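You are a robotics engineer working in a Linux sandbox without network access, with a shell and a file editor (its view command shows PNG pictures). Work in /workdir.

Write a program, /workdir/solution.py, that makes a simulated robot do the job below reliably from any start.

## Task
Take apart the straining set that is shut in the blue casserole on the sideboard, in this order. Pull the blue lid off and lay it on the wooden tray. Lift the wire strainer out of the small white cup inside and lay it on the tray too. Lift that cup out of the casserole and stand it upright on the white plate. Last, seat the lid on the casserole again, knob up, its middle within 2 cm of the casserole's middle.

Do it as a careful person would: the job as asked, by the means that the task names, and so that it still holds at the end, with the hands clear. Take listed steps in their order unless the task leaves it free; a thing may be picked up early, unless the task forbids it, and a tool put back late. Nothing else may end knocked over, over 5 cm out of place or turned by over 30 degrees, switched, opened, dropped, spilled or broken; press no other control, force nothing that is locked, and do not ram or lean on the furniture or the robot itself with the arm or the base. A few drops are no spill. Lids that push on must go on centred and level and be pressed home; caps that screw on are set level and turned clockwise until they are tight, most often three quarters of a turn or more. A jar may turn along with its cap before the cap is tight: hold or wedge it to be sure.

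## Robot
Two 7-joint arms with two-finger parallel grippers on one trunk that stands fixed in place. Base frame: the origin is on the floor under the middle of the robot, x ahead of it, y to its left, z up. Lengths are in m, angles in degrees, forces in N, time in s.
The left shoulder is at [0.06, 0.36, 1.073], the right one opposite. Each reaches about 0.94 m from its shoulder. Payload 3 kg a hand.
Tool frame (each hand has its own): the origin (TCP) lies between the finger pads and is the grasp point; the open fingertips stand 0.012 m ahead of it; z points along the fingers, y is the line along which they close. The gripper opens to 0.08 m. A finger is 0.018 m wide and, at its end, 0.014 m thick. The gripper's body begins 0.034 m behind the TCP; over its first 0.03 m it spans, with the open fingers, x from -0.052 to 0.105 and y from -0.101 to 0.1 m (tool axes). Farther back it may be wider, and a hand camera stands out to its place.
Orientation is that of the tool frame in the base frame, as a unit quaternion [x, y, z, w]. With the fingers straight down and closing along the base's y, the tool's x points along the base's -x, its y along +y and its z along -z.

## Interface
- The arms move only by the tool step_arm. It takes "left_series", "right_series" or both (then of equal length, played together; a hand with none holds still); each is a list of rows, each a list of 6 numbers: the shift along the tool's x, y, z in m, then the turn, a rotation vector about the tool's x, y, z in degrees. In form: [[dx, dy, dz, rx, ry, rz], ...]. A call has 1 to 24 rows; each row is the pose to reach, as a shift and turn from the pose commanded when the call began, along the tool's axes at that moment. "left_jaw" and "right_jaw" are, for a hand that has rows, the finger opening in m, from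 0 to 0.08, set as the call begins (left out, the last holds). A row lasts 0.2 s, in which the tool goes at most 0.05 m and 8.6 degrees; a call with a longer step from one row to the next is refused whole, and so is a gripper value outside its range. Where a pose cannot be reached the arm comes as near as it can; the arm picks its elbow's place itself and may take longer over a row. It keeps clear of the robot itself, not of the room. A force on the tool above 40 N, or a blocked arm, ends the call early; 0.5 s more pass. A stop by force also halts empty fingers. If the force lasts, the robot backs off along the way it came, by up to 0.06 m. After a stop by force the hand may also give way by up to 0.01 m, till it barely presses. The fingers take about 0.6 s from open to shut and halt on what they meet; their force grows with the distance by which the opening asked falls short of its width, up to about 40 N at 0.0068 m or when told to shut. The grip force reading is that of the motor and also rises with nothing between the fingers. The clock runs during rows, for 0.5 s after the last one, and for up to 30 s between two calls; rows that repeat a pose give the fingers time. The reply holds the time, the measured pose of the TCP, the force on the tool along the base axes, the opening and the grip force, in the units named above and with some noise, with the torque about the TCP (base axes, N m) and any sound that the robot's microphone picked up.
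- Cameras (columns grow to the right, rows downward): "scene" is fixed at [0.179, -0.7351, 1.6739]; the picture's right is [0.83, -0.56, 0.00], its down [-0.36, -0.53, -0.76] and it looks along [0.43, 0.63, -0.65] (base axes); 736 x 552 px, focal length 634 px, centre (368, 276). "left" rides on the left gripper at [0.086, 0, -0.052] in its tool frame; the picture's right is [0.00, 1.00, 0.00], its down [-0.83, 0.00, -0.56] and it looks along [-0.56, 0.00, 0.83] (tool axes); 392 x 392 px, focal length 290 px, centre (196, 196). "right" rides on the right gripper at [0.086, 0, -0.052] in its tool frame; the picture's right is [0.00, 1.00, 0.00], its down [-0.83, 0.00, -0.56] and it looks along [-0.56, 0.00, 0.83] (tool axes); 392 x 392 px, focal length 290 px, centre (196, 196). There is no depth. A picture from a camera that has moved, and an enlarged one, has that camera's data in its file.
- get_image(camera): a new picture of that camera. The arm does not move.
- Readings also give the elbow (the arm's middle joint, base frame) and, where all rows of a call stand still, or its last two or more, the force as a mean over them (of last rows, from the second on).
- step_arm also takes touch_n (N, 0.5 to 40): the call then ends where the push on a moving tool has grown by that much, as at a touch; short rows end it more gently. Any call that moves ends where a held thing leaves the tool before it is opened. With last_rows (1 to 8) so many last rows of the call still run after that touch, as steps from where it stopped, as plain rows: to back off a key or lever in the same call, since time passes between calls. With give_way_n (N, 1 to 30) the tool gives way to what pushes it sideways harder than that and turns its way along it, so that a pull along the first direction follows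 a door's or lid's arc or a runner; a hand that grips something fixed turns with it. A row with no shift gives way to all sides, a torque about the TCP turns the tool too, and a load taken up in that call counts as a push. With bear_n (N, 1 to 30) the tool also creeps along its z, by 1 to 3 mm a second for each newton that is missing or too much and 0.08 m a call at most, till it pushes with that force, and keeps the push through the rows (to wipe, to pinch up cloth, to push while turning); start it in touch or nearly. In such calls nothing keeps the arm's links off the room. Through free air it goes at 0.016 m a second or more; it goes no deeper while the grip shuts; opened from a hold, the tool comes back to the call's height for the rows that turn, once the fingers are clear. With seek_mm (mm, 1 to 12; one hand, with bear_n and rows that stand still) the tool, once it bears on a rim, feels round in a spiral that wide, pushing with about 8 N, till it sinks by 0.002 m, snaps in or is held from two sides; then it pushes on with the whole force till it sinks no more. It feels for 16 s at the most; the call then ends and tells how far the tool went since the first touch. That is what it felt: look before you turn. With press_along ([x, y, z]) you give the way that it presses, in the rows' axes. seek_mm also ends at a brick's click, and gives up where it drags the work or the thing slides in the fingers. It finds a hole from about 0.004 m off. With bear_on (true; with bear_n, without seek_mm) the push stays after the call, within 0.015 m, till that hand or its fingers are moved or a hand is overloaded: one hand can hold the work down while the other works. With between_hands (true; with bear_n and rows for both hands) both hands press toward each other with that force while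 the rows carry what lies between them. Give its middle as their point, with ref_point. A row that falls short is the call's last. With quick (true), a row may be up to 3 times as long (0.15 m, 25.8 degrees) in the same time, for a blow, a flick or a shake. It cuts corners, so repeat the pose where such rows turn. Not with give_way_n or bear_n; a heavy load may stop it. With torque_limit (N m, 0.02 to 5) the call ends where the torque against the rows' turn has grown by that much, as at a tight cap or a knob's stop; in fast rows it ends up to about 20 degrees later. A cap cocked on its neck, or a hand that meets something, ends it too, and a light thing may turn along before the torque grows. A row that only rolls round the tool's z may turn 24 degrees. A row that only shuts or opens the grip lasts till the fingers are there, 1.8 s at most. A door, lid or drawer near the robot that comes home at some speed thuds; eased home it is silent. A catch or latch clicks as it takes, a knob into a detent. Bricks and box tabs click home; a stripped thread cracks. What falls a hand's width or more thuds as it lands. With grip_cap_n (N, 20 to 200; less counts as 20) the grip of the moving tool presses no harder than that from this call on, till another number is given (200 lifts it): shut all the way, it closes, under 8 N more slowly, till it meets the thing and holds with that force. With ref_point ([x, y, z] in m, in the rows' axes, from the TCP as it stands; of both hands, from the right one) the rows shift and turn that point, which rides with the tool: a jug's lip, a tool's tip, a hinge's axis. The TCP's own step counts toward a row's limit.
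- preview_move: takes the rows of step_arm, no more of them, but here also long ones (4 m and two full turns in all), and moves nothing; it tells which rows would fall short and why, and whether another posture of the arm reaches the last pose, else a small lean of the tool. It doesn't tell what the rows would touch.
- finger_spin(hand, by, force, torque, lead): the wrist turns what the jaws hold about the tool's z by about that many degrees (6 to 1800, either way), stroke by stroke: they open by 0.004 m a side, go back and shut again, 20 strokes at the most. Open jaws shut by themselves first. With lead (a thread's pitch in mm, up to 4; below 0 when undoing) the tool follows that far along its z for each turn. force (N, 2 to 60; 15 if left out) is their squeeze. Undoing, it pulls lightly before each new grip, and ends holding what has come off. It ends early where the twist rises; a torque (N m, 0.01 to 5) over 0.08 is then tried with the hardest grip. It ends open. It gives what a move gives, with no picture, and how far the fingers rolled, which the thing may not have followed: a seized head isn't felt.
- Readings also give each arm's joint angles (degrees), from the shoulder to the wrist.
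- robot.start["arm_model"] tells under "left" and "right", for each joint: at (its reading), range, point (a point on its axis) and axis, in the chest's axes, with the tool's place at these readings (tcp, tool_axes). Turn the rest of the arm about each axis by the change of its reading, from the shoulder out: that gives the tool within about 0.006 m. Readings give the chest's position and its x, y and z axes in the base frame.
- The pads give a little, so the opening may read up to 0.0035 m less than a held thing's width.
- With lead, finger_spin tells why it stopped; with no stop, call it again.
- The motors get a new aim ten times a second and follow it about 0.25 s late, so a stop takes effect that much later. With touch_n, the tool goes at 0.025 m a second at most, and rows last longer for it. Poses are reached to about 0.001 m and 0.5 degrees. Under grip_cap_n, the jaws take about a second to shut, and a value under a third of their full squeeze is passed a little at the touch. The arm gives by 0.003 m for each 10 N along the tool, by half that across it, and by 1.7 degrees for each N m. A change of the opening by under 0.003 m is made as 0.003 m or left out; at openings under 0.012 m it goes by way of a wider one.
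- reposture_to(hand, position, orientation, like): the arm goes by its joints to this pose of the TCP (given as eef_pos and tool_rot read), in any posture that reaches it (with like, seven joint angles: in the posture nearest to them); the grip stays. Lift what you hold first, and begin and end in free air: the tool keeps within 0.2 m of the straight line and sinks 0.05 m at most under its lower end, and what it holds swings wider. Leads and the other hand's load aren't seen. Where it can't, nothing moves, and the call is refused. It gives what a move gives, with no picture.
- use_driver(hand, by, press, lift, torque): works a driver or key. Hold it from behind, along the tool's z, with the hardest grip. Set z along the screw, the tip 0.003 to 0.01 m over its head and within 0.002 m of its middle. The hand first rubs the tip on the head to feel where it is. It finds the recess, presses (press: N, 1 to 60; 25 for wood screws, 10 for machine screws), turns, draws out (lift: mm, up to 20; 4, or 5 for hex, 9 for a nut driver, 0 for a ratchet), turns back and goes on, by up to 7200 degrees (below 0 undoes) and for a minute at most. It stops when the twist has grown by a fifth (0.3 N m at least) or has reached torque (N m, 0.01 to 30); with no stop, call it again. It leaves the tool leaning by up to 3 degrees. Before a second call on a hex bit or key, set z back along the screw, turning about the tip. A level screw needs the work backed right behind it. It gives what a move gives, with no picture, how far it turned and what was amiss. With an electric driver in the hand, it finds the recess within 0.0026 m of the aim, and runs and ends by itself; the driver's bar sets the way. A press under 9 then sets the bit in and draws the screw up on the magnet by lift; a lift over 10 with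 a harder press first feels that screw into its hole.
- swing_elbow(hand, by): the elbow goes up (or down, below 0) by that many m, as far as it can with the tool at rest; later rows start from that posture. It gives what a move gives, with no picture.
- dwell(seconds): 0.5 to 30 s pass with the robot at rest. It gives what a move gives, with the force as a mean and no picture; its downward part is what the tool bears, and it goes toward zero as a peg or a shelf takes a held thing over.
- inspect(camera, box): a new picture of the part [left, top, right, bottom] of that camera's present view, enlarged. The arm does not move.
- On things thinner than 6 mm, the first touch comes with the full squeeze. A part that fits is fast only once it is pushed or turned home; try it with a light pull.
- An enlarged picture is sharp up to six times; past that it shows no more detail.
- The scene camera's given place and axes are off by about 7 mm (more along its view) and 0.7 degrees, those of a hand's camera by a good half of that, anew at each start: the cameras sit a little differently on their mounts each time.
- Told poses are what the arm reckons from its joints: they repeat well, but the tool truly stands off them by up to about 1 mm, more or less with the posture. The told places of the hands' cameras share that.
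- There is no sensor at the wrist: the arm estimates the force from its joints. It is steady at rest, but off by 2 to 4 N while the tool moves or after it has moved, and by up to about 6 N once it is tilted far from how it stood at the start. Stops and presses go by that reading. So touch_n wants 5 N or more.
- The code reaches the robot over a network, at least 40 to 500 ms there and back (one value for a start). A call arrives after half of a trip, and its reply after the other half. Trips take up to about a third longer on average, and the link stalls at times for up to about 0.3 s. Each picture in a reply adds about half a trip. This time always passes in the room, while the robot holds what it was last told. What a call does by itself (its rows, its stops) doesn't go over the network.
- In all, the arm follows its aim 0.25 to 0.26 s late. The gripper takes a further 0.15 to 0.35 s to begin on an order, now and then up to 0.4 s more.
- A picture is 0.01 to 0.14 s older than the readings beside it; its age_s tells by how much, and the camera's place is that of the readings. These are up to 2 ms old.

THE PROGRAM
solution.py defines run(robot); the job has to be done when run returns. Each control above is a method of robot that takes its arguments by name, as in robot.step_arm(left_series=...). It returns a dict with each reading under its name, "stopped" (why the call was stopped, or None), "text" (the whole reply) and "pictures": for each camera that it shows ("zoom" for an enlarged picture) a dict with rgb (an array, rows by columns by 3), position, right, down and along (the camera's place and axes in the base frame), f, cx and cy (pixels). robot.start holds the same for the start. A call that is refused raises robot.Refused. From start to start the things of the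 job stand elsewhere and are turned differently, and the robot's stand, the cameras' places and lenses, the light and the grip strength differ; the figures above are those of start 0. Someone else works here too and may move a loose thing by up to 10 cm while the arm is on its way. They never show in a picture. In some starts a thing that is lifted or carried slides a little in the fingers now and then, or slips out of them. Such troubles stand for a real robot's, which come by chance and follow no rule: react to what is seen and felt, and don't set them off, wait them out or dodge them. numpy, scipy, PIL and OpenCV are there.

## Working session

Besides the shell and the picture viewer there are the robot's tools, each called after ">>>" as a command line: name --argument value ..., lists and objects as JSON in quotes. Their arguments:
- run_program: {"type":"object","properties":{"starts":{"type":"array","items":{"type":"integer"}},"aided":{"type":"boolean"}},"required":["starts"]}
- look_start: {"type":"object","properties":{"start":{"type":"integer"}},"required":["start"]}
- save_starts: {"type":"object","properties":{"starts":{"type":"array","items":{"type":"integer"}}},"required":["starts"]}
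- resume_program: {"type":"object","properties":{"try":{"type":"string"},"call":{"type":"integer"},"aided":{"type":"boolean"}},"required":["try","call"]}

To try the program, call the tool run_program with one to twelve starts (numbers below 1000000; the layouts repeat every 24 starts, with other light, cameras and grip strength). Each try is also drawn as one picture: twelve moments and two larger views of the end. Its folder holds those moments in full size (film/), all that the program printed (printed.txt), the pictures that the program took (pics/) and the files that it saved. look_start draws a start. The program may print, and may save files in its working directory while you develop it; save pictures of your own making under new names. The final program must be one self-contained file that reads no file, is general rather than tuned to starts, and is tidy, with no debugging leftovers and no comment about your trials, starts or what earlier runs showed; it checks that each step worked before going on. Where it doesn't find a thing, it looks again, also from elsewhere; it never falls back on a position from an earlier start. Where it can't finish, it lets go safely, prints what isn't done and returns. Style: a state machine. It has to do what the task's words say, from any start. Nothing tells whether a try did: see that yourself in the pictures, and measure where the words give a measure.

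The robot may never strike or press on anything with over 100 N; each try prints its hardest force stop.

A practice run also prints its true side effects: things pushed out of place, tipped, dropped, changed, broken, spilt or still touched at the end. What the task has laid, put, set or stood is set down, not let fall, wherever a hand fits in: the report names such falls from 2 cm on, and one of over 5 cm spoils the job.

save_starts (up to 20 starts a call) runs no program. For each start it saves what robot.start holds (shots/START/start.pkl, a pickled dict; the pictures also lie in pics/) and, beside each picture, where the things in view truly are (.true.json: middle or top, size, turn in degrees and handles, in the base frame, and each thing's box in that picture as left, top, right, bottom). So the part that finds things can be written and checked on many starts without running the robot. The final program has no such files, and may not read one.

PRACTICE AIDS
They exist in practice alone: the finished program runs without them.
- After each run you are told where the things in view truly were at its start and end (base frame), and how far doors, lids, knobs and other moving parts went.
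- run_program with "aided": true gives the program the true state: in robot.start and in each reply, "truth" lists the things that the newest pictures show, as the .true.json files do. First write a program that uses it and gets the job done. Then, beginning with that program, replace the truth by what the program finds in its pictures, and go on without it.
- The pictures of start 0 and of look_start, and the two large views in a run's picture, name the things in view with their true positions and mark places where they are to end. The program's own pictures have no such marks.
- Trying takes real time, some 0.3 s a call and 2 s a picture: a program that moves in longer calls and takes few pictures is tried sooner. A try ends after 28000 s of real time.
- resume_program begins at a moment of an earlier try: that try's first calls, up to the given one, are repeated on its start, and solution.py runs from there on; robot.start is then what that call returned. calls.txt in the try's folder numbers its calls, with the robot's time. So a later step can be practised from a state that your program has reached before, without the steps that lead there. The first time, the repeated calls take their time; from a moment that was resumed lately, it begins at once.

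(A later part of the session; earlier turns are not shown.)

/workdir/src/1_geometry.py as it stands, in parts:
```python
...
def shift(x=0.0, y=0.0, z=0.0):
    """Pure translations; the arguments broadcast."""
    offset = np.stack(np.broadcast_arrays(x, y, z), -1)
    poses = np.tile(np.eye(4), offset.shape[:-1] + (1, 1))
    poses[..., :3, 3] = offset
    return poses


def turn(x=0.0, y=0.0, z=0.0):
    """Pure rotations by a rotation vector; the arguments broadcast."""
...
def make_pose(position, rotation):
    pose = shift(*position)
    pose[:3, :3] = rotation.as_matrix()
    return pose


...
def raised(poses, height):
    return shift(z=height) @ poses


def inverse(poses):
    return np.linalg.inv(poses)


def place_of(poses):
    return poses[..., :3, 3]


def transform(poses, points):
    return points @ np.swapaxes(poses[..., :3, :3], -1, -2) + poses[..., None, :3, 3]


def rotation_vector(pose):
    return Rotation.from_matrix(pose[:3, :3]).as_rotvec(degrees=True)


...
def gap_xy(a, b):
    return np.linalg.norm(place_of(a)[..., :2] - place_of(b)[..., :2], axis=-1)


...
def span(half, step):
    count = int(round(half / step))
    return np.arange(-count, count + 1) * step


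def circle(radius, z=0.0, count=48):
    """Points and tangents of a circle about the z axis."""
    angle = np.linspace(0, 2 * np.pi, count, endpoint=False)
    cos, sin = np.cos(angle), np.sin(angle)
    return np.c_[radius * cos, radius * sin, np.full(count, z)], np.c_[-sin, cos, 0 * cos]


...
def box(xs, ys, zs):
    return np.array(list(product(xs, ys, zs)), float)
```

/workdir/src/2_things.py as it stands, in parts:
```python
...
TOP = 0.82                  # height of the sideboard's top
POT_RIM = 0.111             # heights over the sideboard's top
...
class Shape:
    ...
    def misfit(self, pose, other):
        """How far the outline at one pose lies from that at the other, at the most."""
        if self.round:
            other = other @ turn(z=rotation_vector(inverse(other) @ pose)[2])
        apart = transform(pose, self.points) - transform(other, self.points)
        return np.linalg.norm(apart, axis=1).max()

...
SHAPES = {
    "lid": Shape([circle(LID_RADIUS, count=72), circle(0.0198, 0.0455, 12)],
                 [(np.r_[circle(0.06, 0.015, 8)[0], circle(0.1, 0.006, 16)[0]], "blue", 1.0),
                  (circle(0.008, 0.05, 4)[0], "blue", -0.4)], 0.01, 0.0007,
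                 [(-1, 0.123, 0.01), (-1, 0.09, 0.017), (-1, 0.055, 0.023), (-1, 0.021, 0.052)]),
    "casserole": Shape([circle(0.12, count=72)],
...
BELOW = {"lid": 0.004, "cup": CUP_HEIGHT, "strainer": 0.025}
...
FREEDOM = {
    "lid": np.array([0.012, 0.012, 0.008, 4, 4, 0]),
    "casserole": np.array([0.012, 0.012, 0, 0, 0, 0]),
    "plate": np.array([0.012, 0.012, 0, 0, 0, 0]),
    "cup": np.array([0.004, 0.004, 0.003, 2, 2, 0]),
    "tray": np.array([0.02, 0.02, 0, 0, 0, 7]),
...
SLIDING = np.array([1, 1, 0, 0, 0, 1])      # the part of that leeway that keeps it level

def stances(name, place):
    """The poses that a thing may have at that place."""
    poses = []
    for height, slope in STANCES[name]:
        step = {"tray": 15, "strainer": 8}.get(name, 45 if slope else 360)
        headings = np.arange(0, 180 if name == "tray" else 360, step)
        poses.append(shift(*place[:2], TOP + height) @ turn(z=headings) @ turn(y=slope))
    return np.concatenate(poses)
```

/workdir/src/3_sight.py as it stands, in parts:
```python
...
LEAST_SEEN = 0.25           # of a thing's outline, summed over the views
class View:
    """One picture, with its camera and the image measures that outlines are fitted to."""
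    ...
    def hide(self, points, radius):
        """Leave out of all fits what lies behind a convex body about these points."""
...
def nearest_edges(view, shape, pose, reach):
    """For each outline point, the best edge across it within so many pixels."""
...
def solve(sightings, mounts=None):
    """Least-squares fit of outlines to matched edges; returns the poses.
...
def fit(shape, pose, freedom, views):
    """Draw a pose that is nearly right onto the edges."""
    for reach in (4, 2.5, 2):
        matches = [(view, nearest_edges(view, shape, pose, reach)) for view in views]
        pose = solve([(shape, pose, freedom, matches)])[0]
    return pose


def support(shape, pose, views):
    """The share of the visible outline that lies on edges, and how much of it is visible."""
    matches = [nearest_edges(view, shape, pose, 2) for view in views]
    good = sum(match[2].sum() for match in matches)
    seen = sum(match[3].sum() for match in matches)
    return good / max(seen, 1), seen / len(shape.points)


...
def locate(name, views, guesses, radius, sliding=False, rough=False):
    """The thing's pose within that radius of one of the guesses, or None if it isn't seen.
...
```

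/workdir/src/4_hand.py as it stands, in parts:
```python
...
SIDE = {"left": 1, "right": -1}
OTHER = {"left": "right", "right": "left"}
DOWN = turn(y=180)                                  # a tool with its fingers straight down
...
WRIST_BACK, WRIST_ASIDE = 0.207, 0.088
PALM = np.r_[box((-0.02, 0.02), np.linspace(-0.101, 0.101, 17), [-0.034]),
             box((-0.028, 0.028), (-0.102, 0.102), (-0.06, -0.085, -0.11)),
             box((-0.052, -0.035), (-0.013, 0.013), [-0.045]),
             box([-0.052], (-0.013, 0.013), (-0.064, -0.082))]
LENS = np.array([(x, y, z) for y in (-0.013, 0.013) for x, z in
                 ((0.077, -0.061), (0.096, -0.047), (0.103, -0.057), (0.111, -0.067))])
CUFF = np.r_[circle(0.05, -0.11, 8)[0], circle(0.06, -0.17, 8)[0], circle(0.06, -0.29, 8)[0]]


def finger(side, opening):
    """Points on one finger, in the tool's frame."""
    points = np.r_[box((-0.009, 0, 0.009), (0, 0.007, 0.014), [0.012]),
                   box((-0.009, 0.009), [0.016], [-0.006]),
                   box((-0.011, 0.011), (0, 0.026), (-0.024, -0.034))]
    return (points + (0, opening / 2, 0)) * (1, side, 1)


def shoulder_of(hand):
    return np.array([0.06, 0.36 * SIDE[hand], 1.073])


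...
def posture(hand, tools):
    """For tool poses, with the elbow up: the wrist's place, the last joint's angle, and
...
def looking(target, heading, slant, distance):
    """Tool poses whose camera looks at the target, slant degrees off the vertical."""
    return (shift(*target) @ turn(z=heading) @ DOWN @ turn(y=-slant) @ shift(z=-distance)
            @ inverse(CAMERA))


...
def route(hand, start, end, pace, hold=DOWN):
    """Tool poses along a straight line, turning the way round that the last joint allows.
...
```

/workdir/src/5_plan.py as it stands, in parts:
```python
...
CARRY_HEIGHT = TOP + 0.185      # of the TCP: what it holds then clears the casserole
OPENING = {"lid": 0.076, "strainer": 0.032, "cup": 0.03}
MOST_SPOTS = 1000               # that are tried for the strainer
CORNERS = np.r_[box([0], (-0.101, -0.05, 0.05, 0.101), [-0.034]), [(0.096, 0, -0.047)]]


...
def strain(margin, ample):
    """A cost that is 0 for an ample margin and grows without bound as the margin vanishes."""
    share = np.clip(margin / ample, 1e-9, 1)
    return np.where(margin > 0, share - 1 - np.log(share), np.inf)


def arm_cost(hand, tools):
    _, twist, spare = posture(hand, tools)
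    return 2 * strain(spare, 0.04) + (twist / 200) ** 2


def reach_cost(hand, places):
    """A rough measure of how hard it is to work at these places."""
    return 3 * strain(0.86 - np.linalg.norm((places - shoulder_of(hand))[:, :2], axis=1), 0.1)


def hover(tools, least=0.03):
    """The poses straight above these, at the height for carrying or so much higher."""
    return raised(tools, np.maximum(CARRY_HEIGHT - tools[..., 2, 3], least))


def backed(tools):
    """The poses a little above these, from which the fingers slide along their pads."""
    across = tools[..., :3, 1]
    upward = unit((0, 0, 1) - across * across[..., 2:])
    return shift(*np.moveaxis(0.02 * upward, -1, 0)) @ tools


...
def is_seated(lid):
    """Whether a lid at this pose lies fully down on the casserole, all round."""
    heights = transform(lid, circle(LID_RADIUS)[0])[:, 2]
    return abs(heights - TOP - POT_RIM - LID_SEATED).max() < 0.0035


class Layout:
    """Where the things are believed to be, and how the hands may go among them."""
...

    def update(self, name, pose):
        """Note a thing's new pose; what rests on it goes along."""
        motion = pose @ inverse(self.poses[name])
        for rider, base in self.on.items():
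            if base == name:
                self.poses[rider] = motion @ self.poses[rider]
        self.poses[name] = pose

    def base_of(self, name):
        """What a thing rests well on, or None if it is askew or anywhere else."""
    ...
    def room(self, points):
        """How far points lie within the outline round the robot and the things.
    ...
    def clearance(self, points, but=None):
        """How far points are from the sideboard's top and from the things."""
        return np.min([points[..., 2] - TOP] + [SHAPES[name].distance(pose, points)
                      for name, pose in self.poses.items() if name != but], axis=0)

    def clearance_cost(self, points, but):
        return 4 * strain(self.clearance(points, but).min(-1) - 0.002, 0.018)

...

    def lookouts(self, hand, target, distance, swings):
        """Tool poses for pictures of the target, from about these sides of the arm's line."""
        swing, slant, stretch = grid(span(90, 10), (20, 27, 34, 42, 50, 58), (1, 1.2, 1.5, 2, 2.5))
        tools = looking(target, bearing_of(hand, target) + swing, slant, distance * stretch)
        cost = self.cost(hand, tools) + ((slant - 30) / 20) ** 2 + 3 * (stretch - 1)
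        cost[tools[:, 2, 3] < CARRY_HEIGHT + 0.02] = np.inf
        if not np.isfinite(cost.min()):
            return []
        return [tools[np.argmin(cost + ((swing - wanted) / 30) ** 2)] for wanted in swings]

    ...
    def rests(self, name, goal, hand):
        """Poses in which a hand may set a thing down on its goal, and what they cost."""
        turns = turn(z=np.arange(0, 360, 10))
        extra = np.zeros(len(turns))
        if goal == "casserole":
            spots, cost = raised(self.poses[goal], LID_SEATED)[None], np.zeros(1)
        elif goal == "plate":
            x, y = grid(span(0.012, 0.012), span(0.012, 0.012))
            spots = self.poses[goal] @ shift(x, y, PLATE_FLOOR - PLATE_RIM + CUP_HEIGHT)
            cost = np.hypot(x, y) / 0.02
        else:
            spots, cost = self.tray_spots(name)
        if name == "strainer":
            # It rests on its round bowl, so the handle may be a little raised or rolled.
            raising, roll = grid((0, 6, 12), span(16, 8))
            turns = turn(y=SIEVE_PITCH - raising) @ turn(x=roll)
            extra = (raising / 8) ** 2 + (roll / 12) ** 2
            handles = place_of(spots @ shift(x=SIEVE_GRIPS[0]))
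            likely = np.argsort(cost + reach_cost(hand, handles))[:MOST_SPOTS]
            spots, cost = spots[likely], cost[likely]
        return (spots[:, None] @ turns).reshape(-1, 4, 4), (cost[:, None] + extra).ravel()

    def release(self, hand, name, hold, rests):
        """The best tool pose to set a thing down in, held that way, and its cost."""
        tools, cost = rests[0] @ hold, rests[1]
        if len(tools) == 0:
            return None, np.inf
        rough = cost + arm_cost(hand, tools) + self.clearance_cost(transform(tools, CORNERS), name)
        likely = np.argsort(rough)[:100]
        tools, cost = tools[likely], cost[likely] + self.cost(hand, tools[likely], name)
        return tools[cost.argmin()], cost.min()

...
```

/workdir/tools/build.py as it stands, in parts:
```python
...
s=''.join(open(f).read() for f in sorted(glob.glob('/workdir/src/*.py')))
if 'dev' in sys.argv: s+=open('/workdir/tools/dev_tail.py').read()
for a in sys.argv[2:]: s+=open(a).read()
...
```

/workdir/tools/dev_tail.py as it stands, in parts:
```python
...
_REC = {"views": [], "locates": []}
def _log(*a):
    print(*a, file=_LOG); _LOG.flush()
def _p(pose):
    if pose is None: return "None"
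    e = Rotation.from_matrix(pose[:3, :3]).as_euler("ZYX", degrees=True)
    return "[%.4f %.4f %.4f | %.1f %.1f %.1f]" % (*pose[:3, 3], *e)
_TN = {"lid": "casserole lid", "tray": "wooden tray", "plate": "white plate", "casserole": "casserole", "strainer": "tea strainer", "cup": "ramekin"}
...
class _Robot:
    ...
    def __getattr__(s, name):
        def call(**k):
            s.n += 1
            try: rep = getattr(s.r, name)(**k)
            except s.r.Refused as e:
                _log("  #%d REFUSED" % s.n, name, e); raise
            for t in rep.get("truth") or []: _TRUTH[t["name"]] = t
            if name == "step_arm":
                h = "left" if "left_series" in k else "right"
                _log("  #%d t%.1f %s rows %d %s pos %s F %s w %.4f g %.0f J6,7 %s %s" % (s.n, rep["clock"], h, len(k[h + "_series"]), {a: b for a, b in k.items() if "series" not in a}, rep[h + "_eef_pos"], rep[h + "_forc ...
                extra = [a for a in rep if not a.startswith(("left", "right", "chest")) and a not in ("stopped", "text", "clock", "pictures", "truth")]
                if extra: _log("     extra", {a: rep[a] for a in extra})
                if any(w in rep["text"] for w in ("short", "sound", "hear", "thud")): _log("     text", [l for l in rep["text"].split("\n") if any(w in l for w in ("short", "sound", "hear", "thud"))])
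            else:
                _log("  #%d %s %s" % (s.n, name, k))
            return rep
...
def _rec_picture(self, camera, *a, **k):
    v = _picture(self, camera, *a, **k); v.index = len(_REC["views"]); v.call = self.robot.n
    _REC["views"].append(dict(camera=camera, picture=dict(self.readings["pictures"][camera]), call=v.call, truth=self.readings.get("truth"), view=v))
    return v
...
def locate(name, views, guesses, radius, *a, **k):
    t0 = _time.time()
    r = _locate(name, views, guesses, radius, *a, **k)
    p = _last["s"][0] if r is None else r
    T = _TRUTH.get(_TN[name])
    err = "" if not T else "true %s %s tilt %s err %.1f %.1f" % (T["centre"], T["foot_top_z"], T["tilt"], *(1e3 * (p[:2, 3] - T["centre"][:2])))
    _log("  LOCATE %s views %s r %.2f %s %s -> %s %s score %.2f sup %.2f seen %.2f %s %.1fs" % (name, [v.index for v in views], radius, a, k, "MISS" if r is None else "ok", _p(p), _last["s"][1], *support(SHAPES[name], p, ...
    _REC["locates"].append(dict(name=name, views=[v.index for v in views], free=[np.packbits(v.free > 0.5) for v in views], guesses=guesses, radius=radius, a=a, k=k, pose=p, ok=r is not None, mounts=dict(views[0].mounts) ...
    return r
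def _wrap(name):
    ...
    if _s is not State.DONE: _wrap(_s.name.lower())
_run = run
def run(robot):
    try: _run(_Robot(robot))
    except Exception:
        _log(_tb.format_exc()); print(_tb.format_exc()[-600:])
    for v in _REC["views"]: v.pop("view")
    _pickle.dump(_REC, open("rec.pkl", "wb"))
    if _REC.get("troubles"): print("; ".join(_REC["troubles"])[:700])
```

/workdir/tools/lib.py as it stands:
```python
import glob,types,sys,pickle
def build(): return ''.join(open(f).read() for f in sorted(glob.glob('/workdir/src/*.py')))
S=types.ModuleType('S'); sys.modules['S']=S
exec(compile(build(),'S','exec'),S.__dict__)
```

```bash
cd /workdir && python3 - <<'E'
p='src/5_plan.py'
s=open(p).read()
i,j=s.index('    def clearance_cost'),s.index('    def lookouts')
s=s[:i]+'''    def cramp(self, points, name):
        """How little room a hand with these points has, at the things and at the walls."""
        return (4 * strain(self.clearance(points, name).min(-1) - 0.002, 0.018)
                + 3 * strain(self.room(points).min(-1) + 0.03, 0.05))

    def cost(self, hand, tools, name=None):
        """How awkward tool poses are, with the fingers open round the named thing."""
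        cost = arm_cost(hand, tools)
        if name:
            cost = np.maximum(cost, arm_cost(hand, hover(tools)))
        able = np.isfinite(cost)
        tools = tools[able]
        body = np.concatenate([transform(poses, HAND) for poses in (tools, backed(tools))], axis=1)
        fingers = transform(tools, np.concatenate(
            [finger(side, OPENING.get(name, 0.08)) for side in (-1, 1)]))
        cost[able] += (self.cramp(body, name)
                       + 2 * strain(self.clearance(fingers, name).min(-1), 0.008)
                       + 4 * strain(self.clearance(posture(hand, tools)[0], name) - 0.072, 0.018))
        return cost

'''+s[j:]
s=s.replace('''self.clearance_cost(transform(tools, CORNERS), name)
        likely = np.argsort(rough)[:100]''','''self.cramp(transform(tools, CORNERS), name)
        likely = np.argsort(rough)[:200]''')
s=s.replace('''            likely = np.argsort(cost + reach_cost(hand, handles))[:MOST_SPOTS]
''','''            chance = np.random.default_rng(0).random(len(spots))
            likely = np.argsort(cost + reach_cost(hand, handles) + chance)[:MOST_SPOTS]
''')
s=s.replace('''MOST_SPOTS = 1000               # that are tried for the strainer
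CORNERS = np.r_[box([0], (-0.101, -0.05, 0.05, 0.101), [-0.034]), [(0.096, 0, -0.047)]]
''','''MOST_SPOTS = 2000               # that are tried for the strainer
''')
open(p,'w').write(s)
p='src/4_hand.py'
s=open(p).read()
s=s.replace('''circle(0.06, -0.29, 8)[0]]
''','''circle(0.06, -0.29, 8)[0]]
HAND = np.r_[PALM, LENS, CUFF]
CORNERS = np.r_[box((-0.02, 0.02), (-0.101, 0.101), [-0.034]), box([0], (-0.06, 0.06), [-0.034]),
                [(0.105, 0, -0.05), (0, 0, -0.29)]]
''')
open(p,'w').write(s)
E
python3 tools/t_plan.py strainer
```

```text
 0 strainer right 3.1 [ln 16 tw  -85 sp  65 b  9 f  7 rm  36] [ln 16 tw  -41 sp  38 b 15 f  8 rm 136] path sp  26 s 0.058 z [ 0.31  0.33 -0.89] x -1.0 rest [ 7. -8.] 0.5s
 1 strainer right 2.4 [ln 20 tw  -70 sp 115 b 13 f  8 rm  29] [ln 19 tw -162 sp  59 b 14 f 12 rm  19] path sp  42 s 0.058 z [ 0.31  0.39 -0.87] x -1.0 rest [ 7. -8.] 0.5s
 2 strainer right 3.0 [ln 16 tw  -68 sp  55 b  9 f  7 rm  47] [ln 13 tw -113 sp  96 b 11 f  8 rm  15] path sp  50 s 0.058 z [ 0.31  0.33 -0.89] x -1.0 rest [13. -8.] 0.3s
 3 strainer right 3.0 [ln 16 tw  -64 sp  74 b  9 f  7 rm  23] [ln 13 tw -153 sp  88 b 15 f  8 rm  19] path sp  65 s 0.058 z [ 0.31  0.33 -0.89] x -1.0 rest [13. -8.] 0.5s
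 4 strainer right 2.4 [ln 20 tw  -52 sp  44 b 13 f  8 rm 110] [ln 16 tw  -69 sp  63 b 21 f  7 rm  49] path sp  48 s 0.058 z [ 0.31  0.39 -0.87] x -1.0 rest [13. -8.] 0.5s
 5 strainer right 2.4 [ln 20 tw  -89 sp  94 b 13 f  8 rm 103] [ln 19 tw   82 sp  41 b 12 f  8 rm  57] path sp  35 s 0.058 z [ 0.31  0.39 -0.87] x -1.0 rest [ 7. -8.] 0.8s
 6 strainer right 3.0 [ln 16 tw  -63 sp  88 b  9 f  7 rm 127] [ln 13 tw  -33 sp  36 b 11 f  8 rm 130] path sp  75 s 0.058 z [ 0.31  0.33 -0.89] x -1.0 rest [13. -8.] 0.4s
 7 strainer right 2.4 [ln 20 tw  -70 sp 114 b 13 f  8 rm  43] [ln 16 tw  -30 sp  39 b 14 f  7 rm 176] path sp  75 s 0.058 z [ 0.31  0.39 -0.87] x -1.0 rest [13. -8.] 0.4s
 8 strainer right 2.3 [ln 20 tw  -55 sp 114 b 13 f  8 rm  85] [ln 16 tw  -65 sp  52 b 21 f  7 rm  87] path sp  97 s 0.058 z [ 0.31  0.39 -0.87] x -1.0 rest [13. -8.] 0.4s
 9 strainer right 2.3 [ln 20 tw  -63 sp 106 b 13 f  8 rm  26] [ln 16 tw  -24 sp  61 b 21 f  7 rm  47] path sp  91 s 0.058 z [ 0.31  0.39 -0.87] x -1.0 rest [13. -8.] 0.4s
10 strainer right 2.7 [ln 20 tw  -62 sp 105 b 13 f  8 rm   4] [ln 16 tw  -56 sp  51 b 19 f  7 rm 143] path sp  92 s 0.058 z [ 0.31  0.39 -0.87] x -1.0 rest [13. -8.] 0.5s
11 strainer right 3.0 [ln 16 tw  -65 sp  86 b  9 f  7 rm  23] [ln 13 tw  -64 sp  52 b 11 f  8 rm 173] path sp  93 s 0.058 z [ 0.31  0.33 -0.89] x -1.0 rest [13. -8.] 0.4s
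12 strainer right 2.3 [ln 20 tw  -60 sp  91 b 13 f  8 rm  23] [ln 16 tw -149 sp  76 b 13 f  7 rm  16] path sp  86 s 0.058 z [ 0.31  0.39 -0.87] x -1.0 rest [13. -8.] 0.5s
13 strainer right 2.3 [ln 20 tw  -69 sp 102 b 13 f  8 rm  34] [ln 16 tw  -64 sp  65 b 21 f  7 rm  69] path sp 103 s 0.058 z [ 0.31  0.39 -0.87] x -1.0 rest [13. -8.] 0.5s
14 strainer right 2.3 [ln 20 tw  -60 sp  62 b 13 f  8 rm  24] [ln 26 tw   12 sp  30 b 19 f  9 rm  11] path sp  27 s 0.058 z [ 0.31  0.39 -0.87] x -1.0 rest [ 7. -0.] 0.5s
15 strainer right 3.0 [ln 16 tw  -57 sp  92 b  9 f  7 rm  47] [ln 13 tw -152 sp  67 b 14 f  8 rm  13] path sp  82 s 0.058 z [ 0.31  0.33 -0.89] x -1.0 rest [13. -8.] 0.4s
16 strainer right 3.0 [ln 16 tw  -60 sp  90 b  9 f  7 rm 103] [ln 13 tw   12 sp  40 b 18 f  8 rm  14] path sp  68 s 0.058 z [ 0.31  0.33 -0.89] x -1.0 rest [13. -8.] 0.4s
17 strainer right 2.3 [ln 20 tw  -60 sp  77 b 13 f  8 rm 102] [ln 16 tw   51 sp  42 b 12 f  7 rm  82] path sp  60 s 0.058 z [ 0.31  0.39 -0.87] x -1.0 rest [13. -8.] 0.4s
18 strainer right 2.3 [ln 20 tw  -60 sp 108 b 13 f  8 rm  52] [ln 16 tw -174 sp  47 b 13 f  7 rm  16] path sp  38 s 0.058 z [ 0.31  0.39 -0.87] x -1.0 rest [13. -8.] 0.6s
19 strainer right 3.1 [ln 16 tw  -91 sp 107 b  9 f  7 rm  40] [ln 13 tw  -46 sp  52 b 11 f  8 rm 128] path sp  38 s 0.058 z [ 0.31  0.33 -0.89] x -1.0 rest [13. -8.] 0.5s
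20 strainer right 4.2 [ln 19 tw  -82 sp  63 b  6 f  8 rm  74] [ln 12 tw   57 sp  60 b 12 f  4 rm 115] path sp  54 s 0.058 z [ 0.21  0.33 -0.92] x -1.0 rest [  1. -16.] 1.5s
21 strainer right 2.4 [ln 20 tw  -86 sp  97 b 13 f  8 rm 116] [ln 19 tw   92 sp  31 b 12 f  8 rm  64] path sp  34 s 0.058 z [ 0.31  0.39 -0.87] x -1.0 rest [ 7. -8.] 0.9s
22 strainer right 2.3 [ln 20 tw  -66 sp 104 b 13 f  8 rm  87] [ln 16 tw  -23 sp  71 b 19 f  7 rm  47] path sp  96 s 0.058 z [ 0.31  0.39 -0.87] x -1.0 rest [13. -8.] 0.5s
23 strainer right 3.0 [ln 16 tw  -60 sp  90 b  9 f  7 rm  93] [ln 13 tw   -1 sp  30 b 14 f  8 rm 114] path sp  65 s 0.058 z [ 0.31  0.33 -0.89] x -1.0 rest [13. -8.] 0.4s
224.484 MB
```

```bash
cd /workdir && cat > src/6_body.py <<'E'
# ----------------------------------------------------------------------- the robot

FREE_PACE, CARRY_PACE, LIFT_PACE = 0.04, 0.025, 0.01    # m in each row
CAREFUL_PACE, TOUCH_PACE = 0.005, 0.002
TOUCH = 7.0                 # the push that ends a careful move
MOST_ROWS = 24


class Trouble(Exception):
    """A step did not work; the message says how."""


class Body:
    """The arms and the cameras, with the newest readings."""

    def __init__(self, robot):
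        self.robot = robot
        self.readings = dict(robot.start)
        self.mounts = {camera: np.eye(4) for camera in ("scene", *SIDE)}

    def tool(self, hand):
        return make_pose(self.readings[f"{hand}_eef_pos"],
                         Rotation.from_quat(self.readings[f"{hand}_tool_rot"]))

    def height(self, hand):
        return self.readings[f"{hand}_eef_pos"][2]

    def width(self, hand):
        return self.readings[f"{hand}_gripper_width"]

    def upward_force(self, hand):
        return self.readings[f"{hand}_force"][2]

    def miss(self, hand, target):
        """How far the tool is from a pose, a degree counting as a millimetre."""
        step = inverse(self.tool(hand)) @ target
        return max(np.linalg.norm(place_of(step)), 0.001 * np.linalg.norm(rotation_vector(step)))

    def play(self, hand, poses, **options):
        """One call through the first of these poses; returns why it was stopped, if it was."""
        rows = [[*place_of(step).tolist(), *rotation_vector(step).tolist()]
                for step in inverse(self.tool(hand)) @ poses[:MOST_ROWS]]
        reply = self.robot.step_arm(**{f"{hand}_series": rows}, **options)
        self.readings.update(reply)
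        return reply["stopped"]

    def move(self, hand, target, pace=FREE_PACE, within=0.005, hold=DOWN):
        """Go to a pose through free air."""
        for _ in range(5):
            if self.miss(hand, target) < within:
                return
            stopped = self.play(hand, route(hand, self.tool(hand), target, pace, hold))
            if stopped:
                raise Trouble(f"the {hand} hand was stopped: {stopped}")
        if self.miss(hand, target) > max(within, 0.005):
            raise Trouble(f"the {hand} hand did not get to its place")

    def rise(self, hand, pace=FREE_PACE):
        """Go straight up to the height for carrying."""
        missing = max(CARRY_HEIGHT - self.height(hand), 0)
        self.move(hand, raised(self.tool(hand), missing), pace, within=0.008)

    def sink(self, hand, target, pace):
        """Go down to a pose, or till something is in the way; tells whether it got there."""
        for _ in range(8):
            before = self.height(hand)
            stopped = self.play(hand, route(hand, self.tool(hand), target, pace), touch_n=TOUCH)
            if self.height(hand) < target[2, 3] + 0.002:
                return True
            if stopped and self.height(hand) > before - 0.002:
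                break
        return False

    def lower(self, hand, target):
        """Sink to a pose, most gently at the end; returns the height that is still left."""
        if self.sink(hand, backed(target), CAREFUL_PACE):
            self.sink(hand, target, TOUCH_PACE)
        return self.height(hand) - target[2, 3]

    def press(self, hand, force, deepest):
        """Sink in small steps till the upward force reads that much, at most to that height."""
        for _ in range(20):
            if self.upward_force(hand) >= force or self.height(hand) <= deepest:
                break
            self.play(hand, np.array([raised(self.tool(hand), -0.0015)] * 2))
        return self.upward_force(hand) >= force

    def set_fingers(self, hand, opening):
        if abs(self.width(hand) - opening) > 0.005:
            self.play(hand, np.array([self.tool(hand)] * 5), **{f"{hand}_jaw": opening})

    def picture(self, camera):
        """A new view, with the robot's own parts left out of it."""
        reply = self.robot.get_image(camera=camera)
        self.readings.update(reply)
        view = View(camera, reply["pictures"][camera], self.mounts)
        for hand in SIDE:
            tool = self.tool(hand)
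            for side in (-1, 1):
                view.hide(transform(tool, finger(side, self.width(hand))), 0.003)
            if hand != camera:
                joints = (shoulder_of(hand), self.readings[f"{hand}_elbow"],
                          posture(hand, tool)[0], place_of(tool @ shift(z=-WRIST_BACK)))
                for start, end in zip(joints, joints[1:]):
                    view.hide(np.linspace(start, end, 8), 0.085)
                view.hide(transform(tool, HAND), 0.012)
        return view

    def glance(self):
        """A view from each camera."""
        return [self.picture(camera) for camera in self.mounts]

    def park(self, hand, target):
        """Take a hand back to its own side, with its camera on the target."""
        place = np.array([0.24, 0.4 * SIDE[hand], 1.27])
        x, y, z = target - place
        slant = min(np.degrees(np.arctan2(np.hypot(x, y), -z)), 55)
        self.rise(hand)
        self.move(hand, looking(place, np.degrees(np.arctan2(y, x)), slant, 0.0), within=0.025)


E
cat > src/7_job.py <<'E'
# ------------------------------------------------------------------------- the job

@dataclass(frozen=True)
class Step:
    thing: str
    goal: str
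    words: str


STEPS = (Step("lid", "tray", "lay the lid on the tray"),
         Step("strainer", "tray", "lay the strainer on the tray"),
         Step("cup", "plate", "stand the cup on the plate"),
         Step("lid", "casserole", "seat the lid on the casserole"))

HELD_WIDTH = {"lid": (0.03, 0.046), "strainer": (0.006, 0.024), "cup": (0.001, 0.012)}
WEIGHT = {"lid": 12.5, "strainer": 0.5, "cup": 2.0}
SEATING_PUSH = 12.0         # on the lid, to press it home
MOVED = 0.12                # how far from where it was last seen a thing is looked for first
MOST_TROUBLES = 8           # in one step


class State(Enum):
    SURVEY = auto()
    CALIBRATE = auto()
    LOOK = auto()
    GRASP = auto()
    CARRY = auto()
    SET_DOWN = auto()
    CHECK = auto()
    RECOVER = auto()
    FINAL_CHECK = auto()
    FINISH = auto()
    DONE = auto()


class Job:
    """The state machine. Each state is a method that returns the next state."""

    def __init__(self, robot):
        self.body = Body(robot)
        self.failures = (Trouble, robot.Refused)
        self.layout = None
        self.calibrated = False
        self.todo = list(STEPS)
        self.troubles = []      # those of the present step
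        self.plan = None
        self.holding = False

    def run(self):
        state = State.SURVEY
        while state is not State.DONE:
            try:
                state = getattr(self, state.name.lower())()
            except self.failures as trouble:
                self.troubles.append(str(trouble))
                state = State.RECOVER if len(self.troubles) < MOST_TROUBLES else State.FINISH

    # ---- states

    def survey(self):
        """Find the shut casserole, the plate and the tray roughly, with all cameras."""
        if self.troubles:
            for hand in SIDE:
                self.body.park(hand, (0.7, 0.4 * (len(self.troubles) % 3 - 1), TOP))
        views = self.body.glance()
        found = {}
        for name in ("lid", "plate", "tray"):
            guesses = stances(name, (0.65, -0.1))[:1 if name == "lid" else None]
            found[name] = locate(name, views, guesses, 0.8, sliding=True, rough=True)
            if found[name] is None:
                raise Trouble(f"the {name} is not to be seen")
        self.layout = Layout(**found)
        return State.CALIBRATE

    def calibrate(self):
        """Look at the three from all round, and fit their poses and the cameras' mounts."""
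        views = []
        for hand, name in (("left", "plate"), ("left", "lid"), ("right", "tray"), ("right", "lid")):
            views += self.views_of(name, self.layout.place(name), hand)
            views.append(self.body.picture("scene"))
        rough = {name: self.layout.poses[name] for name in ("lid", "plate", "tray")}
        poses = adjust_cameras(rough, views, self.body.mounts)
        if poses is None:
            raise Trouble("the pictures do not agree")
        self.layout = Layout(**poses)
        self.calibrated = True
        return State.LOOK

    def look(self):
        """Find the step's thing from near by and choose how to take it."""
        layout, step = self.layout, self.todo[0]
        covered = step.goal == "casserole" and layout.covers("lid", "casserole")
        if (step.goal == "casserole" or self.troubles) and not covered:
            self.find(step.goal, layout.nearer_hand(step.goal, step.thing))
        self.find(step.thing, layout.nearer_hand(step.goal, step.thing))
        self.plan = layout.plan(step.thing, step.goal)
        if self.plan is None:
            raise Trouble(f"no hand has room or reach to {step.words}")
        return State.GRASP

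    def grasp(self):
        """Make sure from above that the thing is still there, take it and lift it."""
        body, plan, step = self.body, self.plan, self.todo[0]
        name, hand = step.thing, plan.hand
        body.park(OTHER[hand], self.layout.place(step.goal))
        body.set_fingers(hand, OPENING[name])
        body.move(hand, hover(plan.grasp, 0.08))
        if self.has_moved(name, [body.picture(hand)]):
            raise Trouble(f"the {name} has been moved")
        if body.lower(hand, plan.grasp) > 0.004:
            raise Trouble(f"the hand met something on its way to the {name}")
        body.set_fingers(hand, 0.0)
        self.holding = True
        self.check_grip()
        body.move(hand, hover(plan.grasp), LIFT_PACE)
        self.check_grip()
        self.layout.on[name] = None
        return State.CARRY

    def carry(self):
        """Bring the thing over its goal, and make sure that the goal is still there."""
        body, layout, plan, step = self.body, self.layout, self.plan, self.todo[0]
        for _ in range(4):
            body.move(plan.hand, hover(plan.release), CARRY_PACE, 0.002, plan.hold)
            self.check_grip()
            views = body.glance()
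            for view in views:
                view.hide(transform(self.held_pose(), bulk_of(step.thing)), 0.004)
            if not any([self.has_moved(name, views) for name in layout.with_riders(step.goal)]):
                return State.SET_DOWN
            rests = layout.rests(step.thing, step.goal, plan.hand)
            plan.release, cost = layout.release(plan.hand, step.thing, plan.hold, rests)
            if not np.isfinite(cost):
                raise Trouble(f"the {step.goal} is out of reach with this grip")
        raise Trouble(f"the {step.goal} does not stay in one place")

    def set_down(self):
        """Lower the thing till its goal bears it, and let go."""
        body, plan, step = self.body, self.plan, self.todo[0]
        hanging = body.upward_force(plan.hand)
        if body.lower(plan.hand, plan.release) > 0.018:
            raise Trouble(f"the {step.thing} met something on its way down")
        self.check_grip()
        push = SEATING_PUSH if step.goal == "casserole" else 2.0
        body.press(plan.hand, hanging + WEIGHT[step.thing] + push, plan.release[2, 3] - 0.008)
        self.let_go()
        return State.CHECK

    def check(self):
        """See that the thing rests where it should."""
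        step = self.todo[0]
        self.find(step.thing, self.plan.hand)
        if not self.is_done(step):
            raise Trouble(f"the {step.thing} does not rest well on the {step.goal}")
        self.todo.pop(0)
        self.troubles = []
        return State.LOOK if self.todo else State.FINAL_CHECK

    def recover(self):
        """Empty and raise the hands, to begin the step again."""
        self.put_back()
        for hand in SIDE:
            self.withdraw(hand)
        if not self.calibrated:
            return State.SURVEY
        return State.LOOK if self.todo else State.FINAL_CHECK

    def final_check(self):
        """See that the strainer and the cup still rest where they were put."""
        for step in STEPS[1:3]:
            self.find(step.thing, self.layout.nearer_hand(step.thing))
        self.todo = [step for step in STEPS[1:] if not self.is_done(step)]
        return State.LOOK if self.todo else State.FINISH

    def finish(self):
        """Leave the hands empty and clear, and tell what is not done."""
        try:
            self.put_back()
            for hand in SIDE:
                self.withdraw(hand)
                self.body.park(hand, (0.7, 0, TOP))
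        except self.failures as trouble:
            print(f"The hands are not parked: {trouble}.")
        if self.todo:
            print(f"Not done: {'; '.join(step.words for step in self.todo)}."
                  f" Last trouble: {self.troubles[-1]}.")
        elif len(self.troubles) >= MOST_TROUBLES:
            print(f"All steps were done, but the last check was not: {self.troubles[-1]}.")
        else:
            print("Done.")
        return State.DONE

    # ---- looking

    def views_of(self, name, place, hand, stretch=1.0):
        """Pictures of a thing's place from several sides, by that hand if it gets there."""
        distance, swings = {"tray": (0.48, (-30, 30)), "plate": (0.3, (0,))}.get(
            name, (0.29, (-55, 0, 55)))
        for hand in (hand, OTHER[hand]):
            lookouts = self.layout.lookouts(hand, place, distance * stretch, swings)
            if lookouts:
                break
        self.body.park(OTHER[hand], place)
        self.body.rise(hand)
        self.body.set_fingers(hand, 0.08)
        views = []
        for tool in lookouts:
            self.body.move(hand, tool, within=0.01)
            views.append(self.body.picture(hand))
        return views or self.body.glance()

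    def find(self, name, hand):
        """Find a thing from near by: where it was last, then in wider rounds."""
        layout = self.layout
        rounds = [(name, hand, 1.0), (name, OTHER[hand], 1.5)]
        rounds += [(other, layout.nearer_hand(other), 1.5)
                   for other in ("casserole", "tray", "plate")]
        for near, watcher, stretch in rounds:
            place = layout.place(near)
            views = self.views_of(name, place, watcher, stretch)
            pose = locate(name, views, stances(name, place), MOVED * stretch ** 2)
            if pose is not None and (stretch > 1 or gap_xy(pose, shift(*place)) > 0.075):
                views = self.views_of(name, place_of(pose), hand)
                pose = locate(name, views, pose[None], 0.03)
            if pose is not None:
                layout.note(name, pose, views)
                return
        raise Trouble(f"the {name} is not to be found")

    def has_moved(self, name, views):
        """Tells whether the views show a thing elsewhere than thought, and notes it there.

        A thing that should be in sight and is not counts as a trouble. Once it has been
        looked for from near by a few times, those looks are trusted more than these.
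        """
        shape, thought = SHAPES[name], self.layout.poses[name]
        guesses = thought @ turn(z=[0] if shape.round else span(30, 10))
        seen = locate(name, views, guesses, MOVED, sliding=True)
        if seen is None:
            if support(shape, thought, views)[1] >= LEAST_SEEN and len(self.troubles) < 3:
                raise Trouble(f"the {name} is no longer where it was")
            return False
        moved = shape.misfit(seen, thought) > 0.006 and len(self.troubles) < 5
        if moved:
            self.layout.update(name, seen)
        return moved

    def is_done(self, step):
        return self.layout.on[step.thing] == step.goal

    # ---- handling

    def held_pose(self):
        return self.body.tool(self.plan.hand) @ inverse(self.plan.hold)

    def check_grip(self):
        name = self.todo[0].thing
        narrowest, widest = HELD_WIDTH[name]
        if not narrowest <= self.body.width(self.plan.hand) <= widest:
            raise Trouble(f"the {name} is not in the fingers")

    def withdraw(self, hand):
        """Slide the fingers out from among the things, and rise."""
        if self.body.height(hand) < CARRY_HEIGHT - 0.01:
            self.body.move(hand, backed(self.body.tool(hand)), LIFT_PACE)
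            self.body.rise(hand, CARRY_PACE)

    def let_go(self):
        """Open the fingers and rise clear; the thing is noted where it was left."""
        name, hand = self.todo[0].thing, self.plan.hand
        self.layout.poses[name] = self.held_pose()
        self.layout.on[name] = None
        self.body.set_fingers(hand, OPENING[name])
        self.holding = False
        self.withdraw(hand)

    def put_back(self):
        """Set down what is still held where it was taken from, or note where it was lost."""
        if not self.holding:
            return
        body, plan, name = self.body, self.plan, self.todo[0].thing
        if body.width(plan.hand) < HELD_WIDTH[name][0]:
            x, y, _ = place_of(self.held_pose()) - self.layout.place(name)
            self.layout.poses[name] = shift(x, y) @ self.layout.poses[name]
            self.layout.on[name] = None
            self.holding = False
            return
        with suppress(*self.failures):
            if gap_xy(body.tool(plan.hand), plan.grasp) > 0.005:
                body.rise(plan.hand, LIFT_PACE)
                body.move(plan.hand, hover(plan.grasp), CARRY_PACE, 0.002, plan.hold)
        lowest = raised(body.tool(plan.hand), TOP + 0.02 - body.height(plan.hand))
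        body.sink(plan.hand, lowest, TOUCH_PACE)
        self.let_go()


def run(robot):
    Job(robot).run()
E
python3 - <<'E'
def sub(path, old, new, count=1):
    s=open(path).read()
    assert s.count(old)>=1, (path, old)
    open(path,'w').write(s.replace(old,new,count))
sub('src/2_things.py','def stances(name, place):','''def bulk_of(name):
    """Points round a thing that is carried."""
    return np.r_[SHAPES[name].points, SHAPES[name].points - (0, 0, BELOW[name])]


def stances(name, place):''')
open('src/3_sight.py','a').write('''def adjust_cameras(guesses, views, mounts):
    """Fit the cameras' mounts and the poses of the named things to many views at once.

    Returns the poses by name, or None if the pictures do not agree.
    """
    sightings = []
    for name, guess in guesses.items():
        shape, matches = SHAPES[name], []
        for view in views:
            seeming = locate(name, [view], guess[None], 0.06, sliding=True, rough=True)
            if seeming is not None:
                seeming = fit(shape, seeming, FREEDOM[name] + (0, 0, 0.005, 1, 1, 0), [view])
                matches.append((view, nearest_edges(view, shape, seeming, 2)))
        if len(matches) < 2:
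            return None
        sightings.append((shape, guess, 2 * FREEDOM[name] * SLIDING, matches))
    poses = solve(sightings, mounts)
    for pose, (shape, _, _, matches) in zip(poses, sightings):
        for camera in {view.camera for view, _ in matches}:
            share, seen = support(shape, pose, [v for v, _ in matches if v.camera == camera])
            if seen > 0.8 and share < 0.6:
                return None
    return dict(zip(guesses, poses))


''')
sub('src/5_plan.py','''    def update(self, name, pose):''','''    def nearer_hand(self, *names):
        """The hand that has the shorter way to the farthest of these things."""
        places = np.array([self.place(name) for name in names])
        return min(SIDE, key=lambda hand: np.linalg.norm(places - shoulder_of(hand), axis=1).max())

    def covers(self, name, other):
        return gap_xy(self.poses[name], self.poses[other]) < 0.12

    def with_riders(self, name):
        return [name] + [rider for rider, base in self.on.items() if base == name]

    def note(self, name, pose, views):
        """Take in where a thing was found, and what else the same views show near it."""
        if name == "lid" and is_seated(pose):
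            self.update("casserole", shift(*pose[:2, 3], TOP + POT_RIM))
        hidden = {name, "strainer"}
        if gap_xy(pose if name == "lid" else self.poses["lid"], self.poses["casserole"]) < 0.12:
            hidden.add("casserole")
        if self.on["cup"] != "plate" and name != "strainer":
            hidden.add("cup")
        for other in ("casserole", "plate", "tray", "lid", "cup"):
            thought = self.poses[other]
            if other not in hidden and support(SHAPES[other], thought, views)[1] > 1:
                guesses = stances(other, place_of(thought)) if other == "cup" else thought[None]
                seen = locate(other, views, guesses, MOVED, sliding=True)
                if seen is not None and SHAPES[other].misfit(seen, thought) > 0.004:
                    self.update(other, seen)
        self.update(name, pose)
        if name in self.on:
            self.on[name] = self.base_of(name)

    def update(self, name, pose):''')
sub('src/5_plan.py','''MOST_SPOTS = ''','''MOVED = 0.12                    # how far from where it was last seen a thing is looked for first
MOST_SPOTS = ''')
sub('src/7_job.py','''MOVED = 0.12                # how far from where it was last seen a thing is looked for first
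''','')
p='tools/dev_tail.py'
sub(p,''', truth=self.readings.get("truth"), view=v))''',''', truth=self.readings.get("truth")))
    job = _JOB[0]
    if job.holding and self.readings.get("truth"):
        name = job.todo[0].thing
        for T in self.readings["truth"]:
            if T["name"] == _TN[name] and camera == job.plan.hand:
                _log("  HELD", name, "thought", _p(job.held_pose()), "true", T["centre"], T["foot_top_z"], T["tilt"], T["yaw"])''')
sub(p,'''_run = run
''','''_JOB, _init = [], Job.__init__
def _job_init(self, robot): _init(self, robot); _JOB.append(self)
Job.__init__ = _job_init
_run = run
''')
sub(p,'''    for v in _REC["views"]: v.pop("view")
''','''    import resource; _log("MB", resource.getrusage(0).ru_maxrss / 1e3, "cpu", _time.process_time())
''')
sub(p,'''*support(SHAPES[name], p, views), err, _time.time() - t0))
''','''*support(SHAPES[name], p, views), err, _time.time() - t0))
    for v in views: v.cache.clear()
''')
sub(p,'''"STOP " + rep["stopped"] if''','''"STOP " + rep["stopped"][11:75] if''')
sub(p,'''("stopped", "text", "clock", "pictures", "truth")]''','''("stopped", "text", "clock", "pictures", "truth") and not a.startswith("stopped")]''')
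sub(p,'''F %s w''','''F %s T %s w''')
sub(p,'''rep[h + "_force"], rep''','''rep[h + "_force"], rep[h + "_ft_torque"], rep''')
E
python3 tools/build.py dev
```

```text
1414 lines
```

>>> run_program --starts '[4,20,1,3]' --aided true

```text
start 4: the program ran to its end; ended at 427 s after 229 calls; force stops 0; side effects: none; picture: runs/007_start4/film.png
truly, at the start (base frame, m): casserole lid middle [0.66, 0.04, 0.954], turned -90.0 degrees; wooden tray middle [0.669, -0.324, 0.851], turned -174.0 degrees; white plate middle [0.752, 0.395, 0.83], turned 17.0 degrees; casserole middle [0.66, 0.04, 0.876], turned -90.0 degrees
truly, at the end (base frame, m): casserole lid middle [0.661, 0.04, 0.954], turned -95.0 degrees; wooden tray middle [0.669, -0.324, 0.851], turned -174.0 degrees; tea strainer middle [0.538, -0.371, 0.853], turned -123.0 degrees; ramekin middle [0.749, 0.387, 0.847], turned 172.0 degrees; white plate middle [0.751, 0.391, 0.83], turned 16.0 degrees; casserole middle [0.66, 0.04, 0.876], turned -90.0 degrees
truly, parts that move: right sideboard door turns from 0 (shut) to 100 (open) degrees: 0 at the start, 0 to 0 on the way, 0 at the end
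Done.
check: the cup does not rest well on the plate

start 20: the program ran to its end; ended at 688 s after 351 calls; force stops 0; side effects: none; picture: runs/007_start20/film.png
truly, at the start (base frame, m): casserole lid middle [0.603, 0.118, 0.954], turned -45.0 degrees; wooden tray middle [0.973, -0.249, 0.851], turned -138.0 degrees; white plate middle [0.384, 0.281, 0.83], turned -45.0 degrees; casserole middle [0.603, 0.118, 0.876], turned -45.0 degrees
truly, at the end (base frame, m): casserole lid middle [0.945, -0.26, 0.859], turned -117.0 degrees; wooden tray middle [0.97, -0.25, 0.851], turned -138.0 degrees; tea strainer middle [0.812, -0.343, 0.853], turned 142.0 degrees; ramekin middle [0.384, 0.284, 0.847], turned -29.0 degrees; white plate middle [0.384, 0.281, 0.83], turned -45.0 degrees; casserole middle [0.603, 0.118, 0.876], turned -45.0 degrees
Not done: stand the cup on the plate; seat the lid on the casserole. Last trouble: the right hand did not get to its place.
calibrate: the pictures do not agree; calibrate: the pictures do not agree; grasp: the lid is no longer where it was; carry: the right hand did not get to its place; check: the cup does not rest well on the plate; grasp: the right hand did not get to its place; grasp: the right hand did not get to its place; grasp: the right hand did not get to its place; grasp: the right hand did not get to its place; grasp: the right hand did not get to its place; grasp: the right hand did not get to its place; grasp: the right hand did not get to its place

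start 1: the program ran to its end; ended at 558 s after 278 calls; force stops 0; side effects: none; picture: runs/007_start1/film.png
truly, at the start (base frame, m): casserole lid middle [0.681, -0.22, 0.954], turned -90.0 degrees; wooden tray middle [0.661, -0.697, 0.851], turned 84.0 degrees; white plate middle [0.694, 0.106, 0.83], turned -109.0 degrees; casserole middle [0.681, -0.22, 0.876], turned -90.0 degrees
truly, at the end (base frame, m): casserole lid middle [0.679, -0.22, 0.954], turned -94.0 degrees; wooden tray middle [0.661, -0.697, 0.851], turned 84.0 degrees; tea strainer middle [0.593, -0.828, 0.853], turned -46.0 degrees; ramekin middle [0.692, 0.103, 0.847], turned 159.0 degrees; white plate middle [0.694, 0.106, 0.83], turned -109.0 degrees; casserole middle [0.681, -0.22, 0.876], turned -90.0 degrees
Done.
carry: the casserole is no longer where it was; carry: the casserole is no longer where it was; grasp: the right hand was stopped: stopped in row 7 (right hand): the held thing left the tool; the commanded pose is now the measured one

start 3: the program ran to its end; ended at 536 s after 297 calls; force stops 0; side effects: none; picture: runs/007_start3/film.png
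truly, at the start (base frame, m): casserole lid middle [0.723, -0.12, 0.954], turned -90.0 degrees; wooden tray middle [0.743, -0.52, 0.851], turned -90.0 degrees; white plate middle [0.622, 0.228, 0.83], turned 35.0 degrees; casserole middle [0.723, -0.12, 0.876], turned -90.0 degrees
truly, at the end (base frame, m): casserole lid middle [0.723, -0.12, 0.954], turned -90.0 degrees; wooden tray middle [0.743, -0.52, 0.851], turned -90.0 degrees; tea strainer middle [0.788, -0.407, 0.853], turned -169.0 degrees; ramekin middle [0.622, 0.226, 0.847], turned 124.0 degrees; white plate middle [0.622, 0.228, 0.83], turned 35.0 degrees; casserole middle [0.723, -0.12, 0.876], turned -90.0 degrees
Done.
look: no hand has room or reach to lay the strainer on the tray; carry: the casserole is no longer where it was; carry: the casserole is no longer where it was; grasp: the right hand was stopped: stopped in row 6 (right hand): the held thing left the tool; the commanded pose is now the measured one
```

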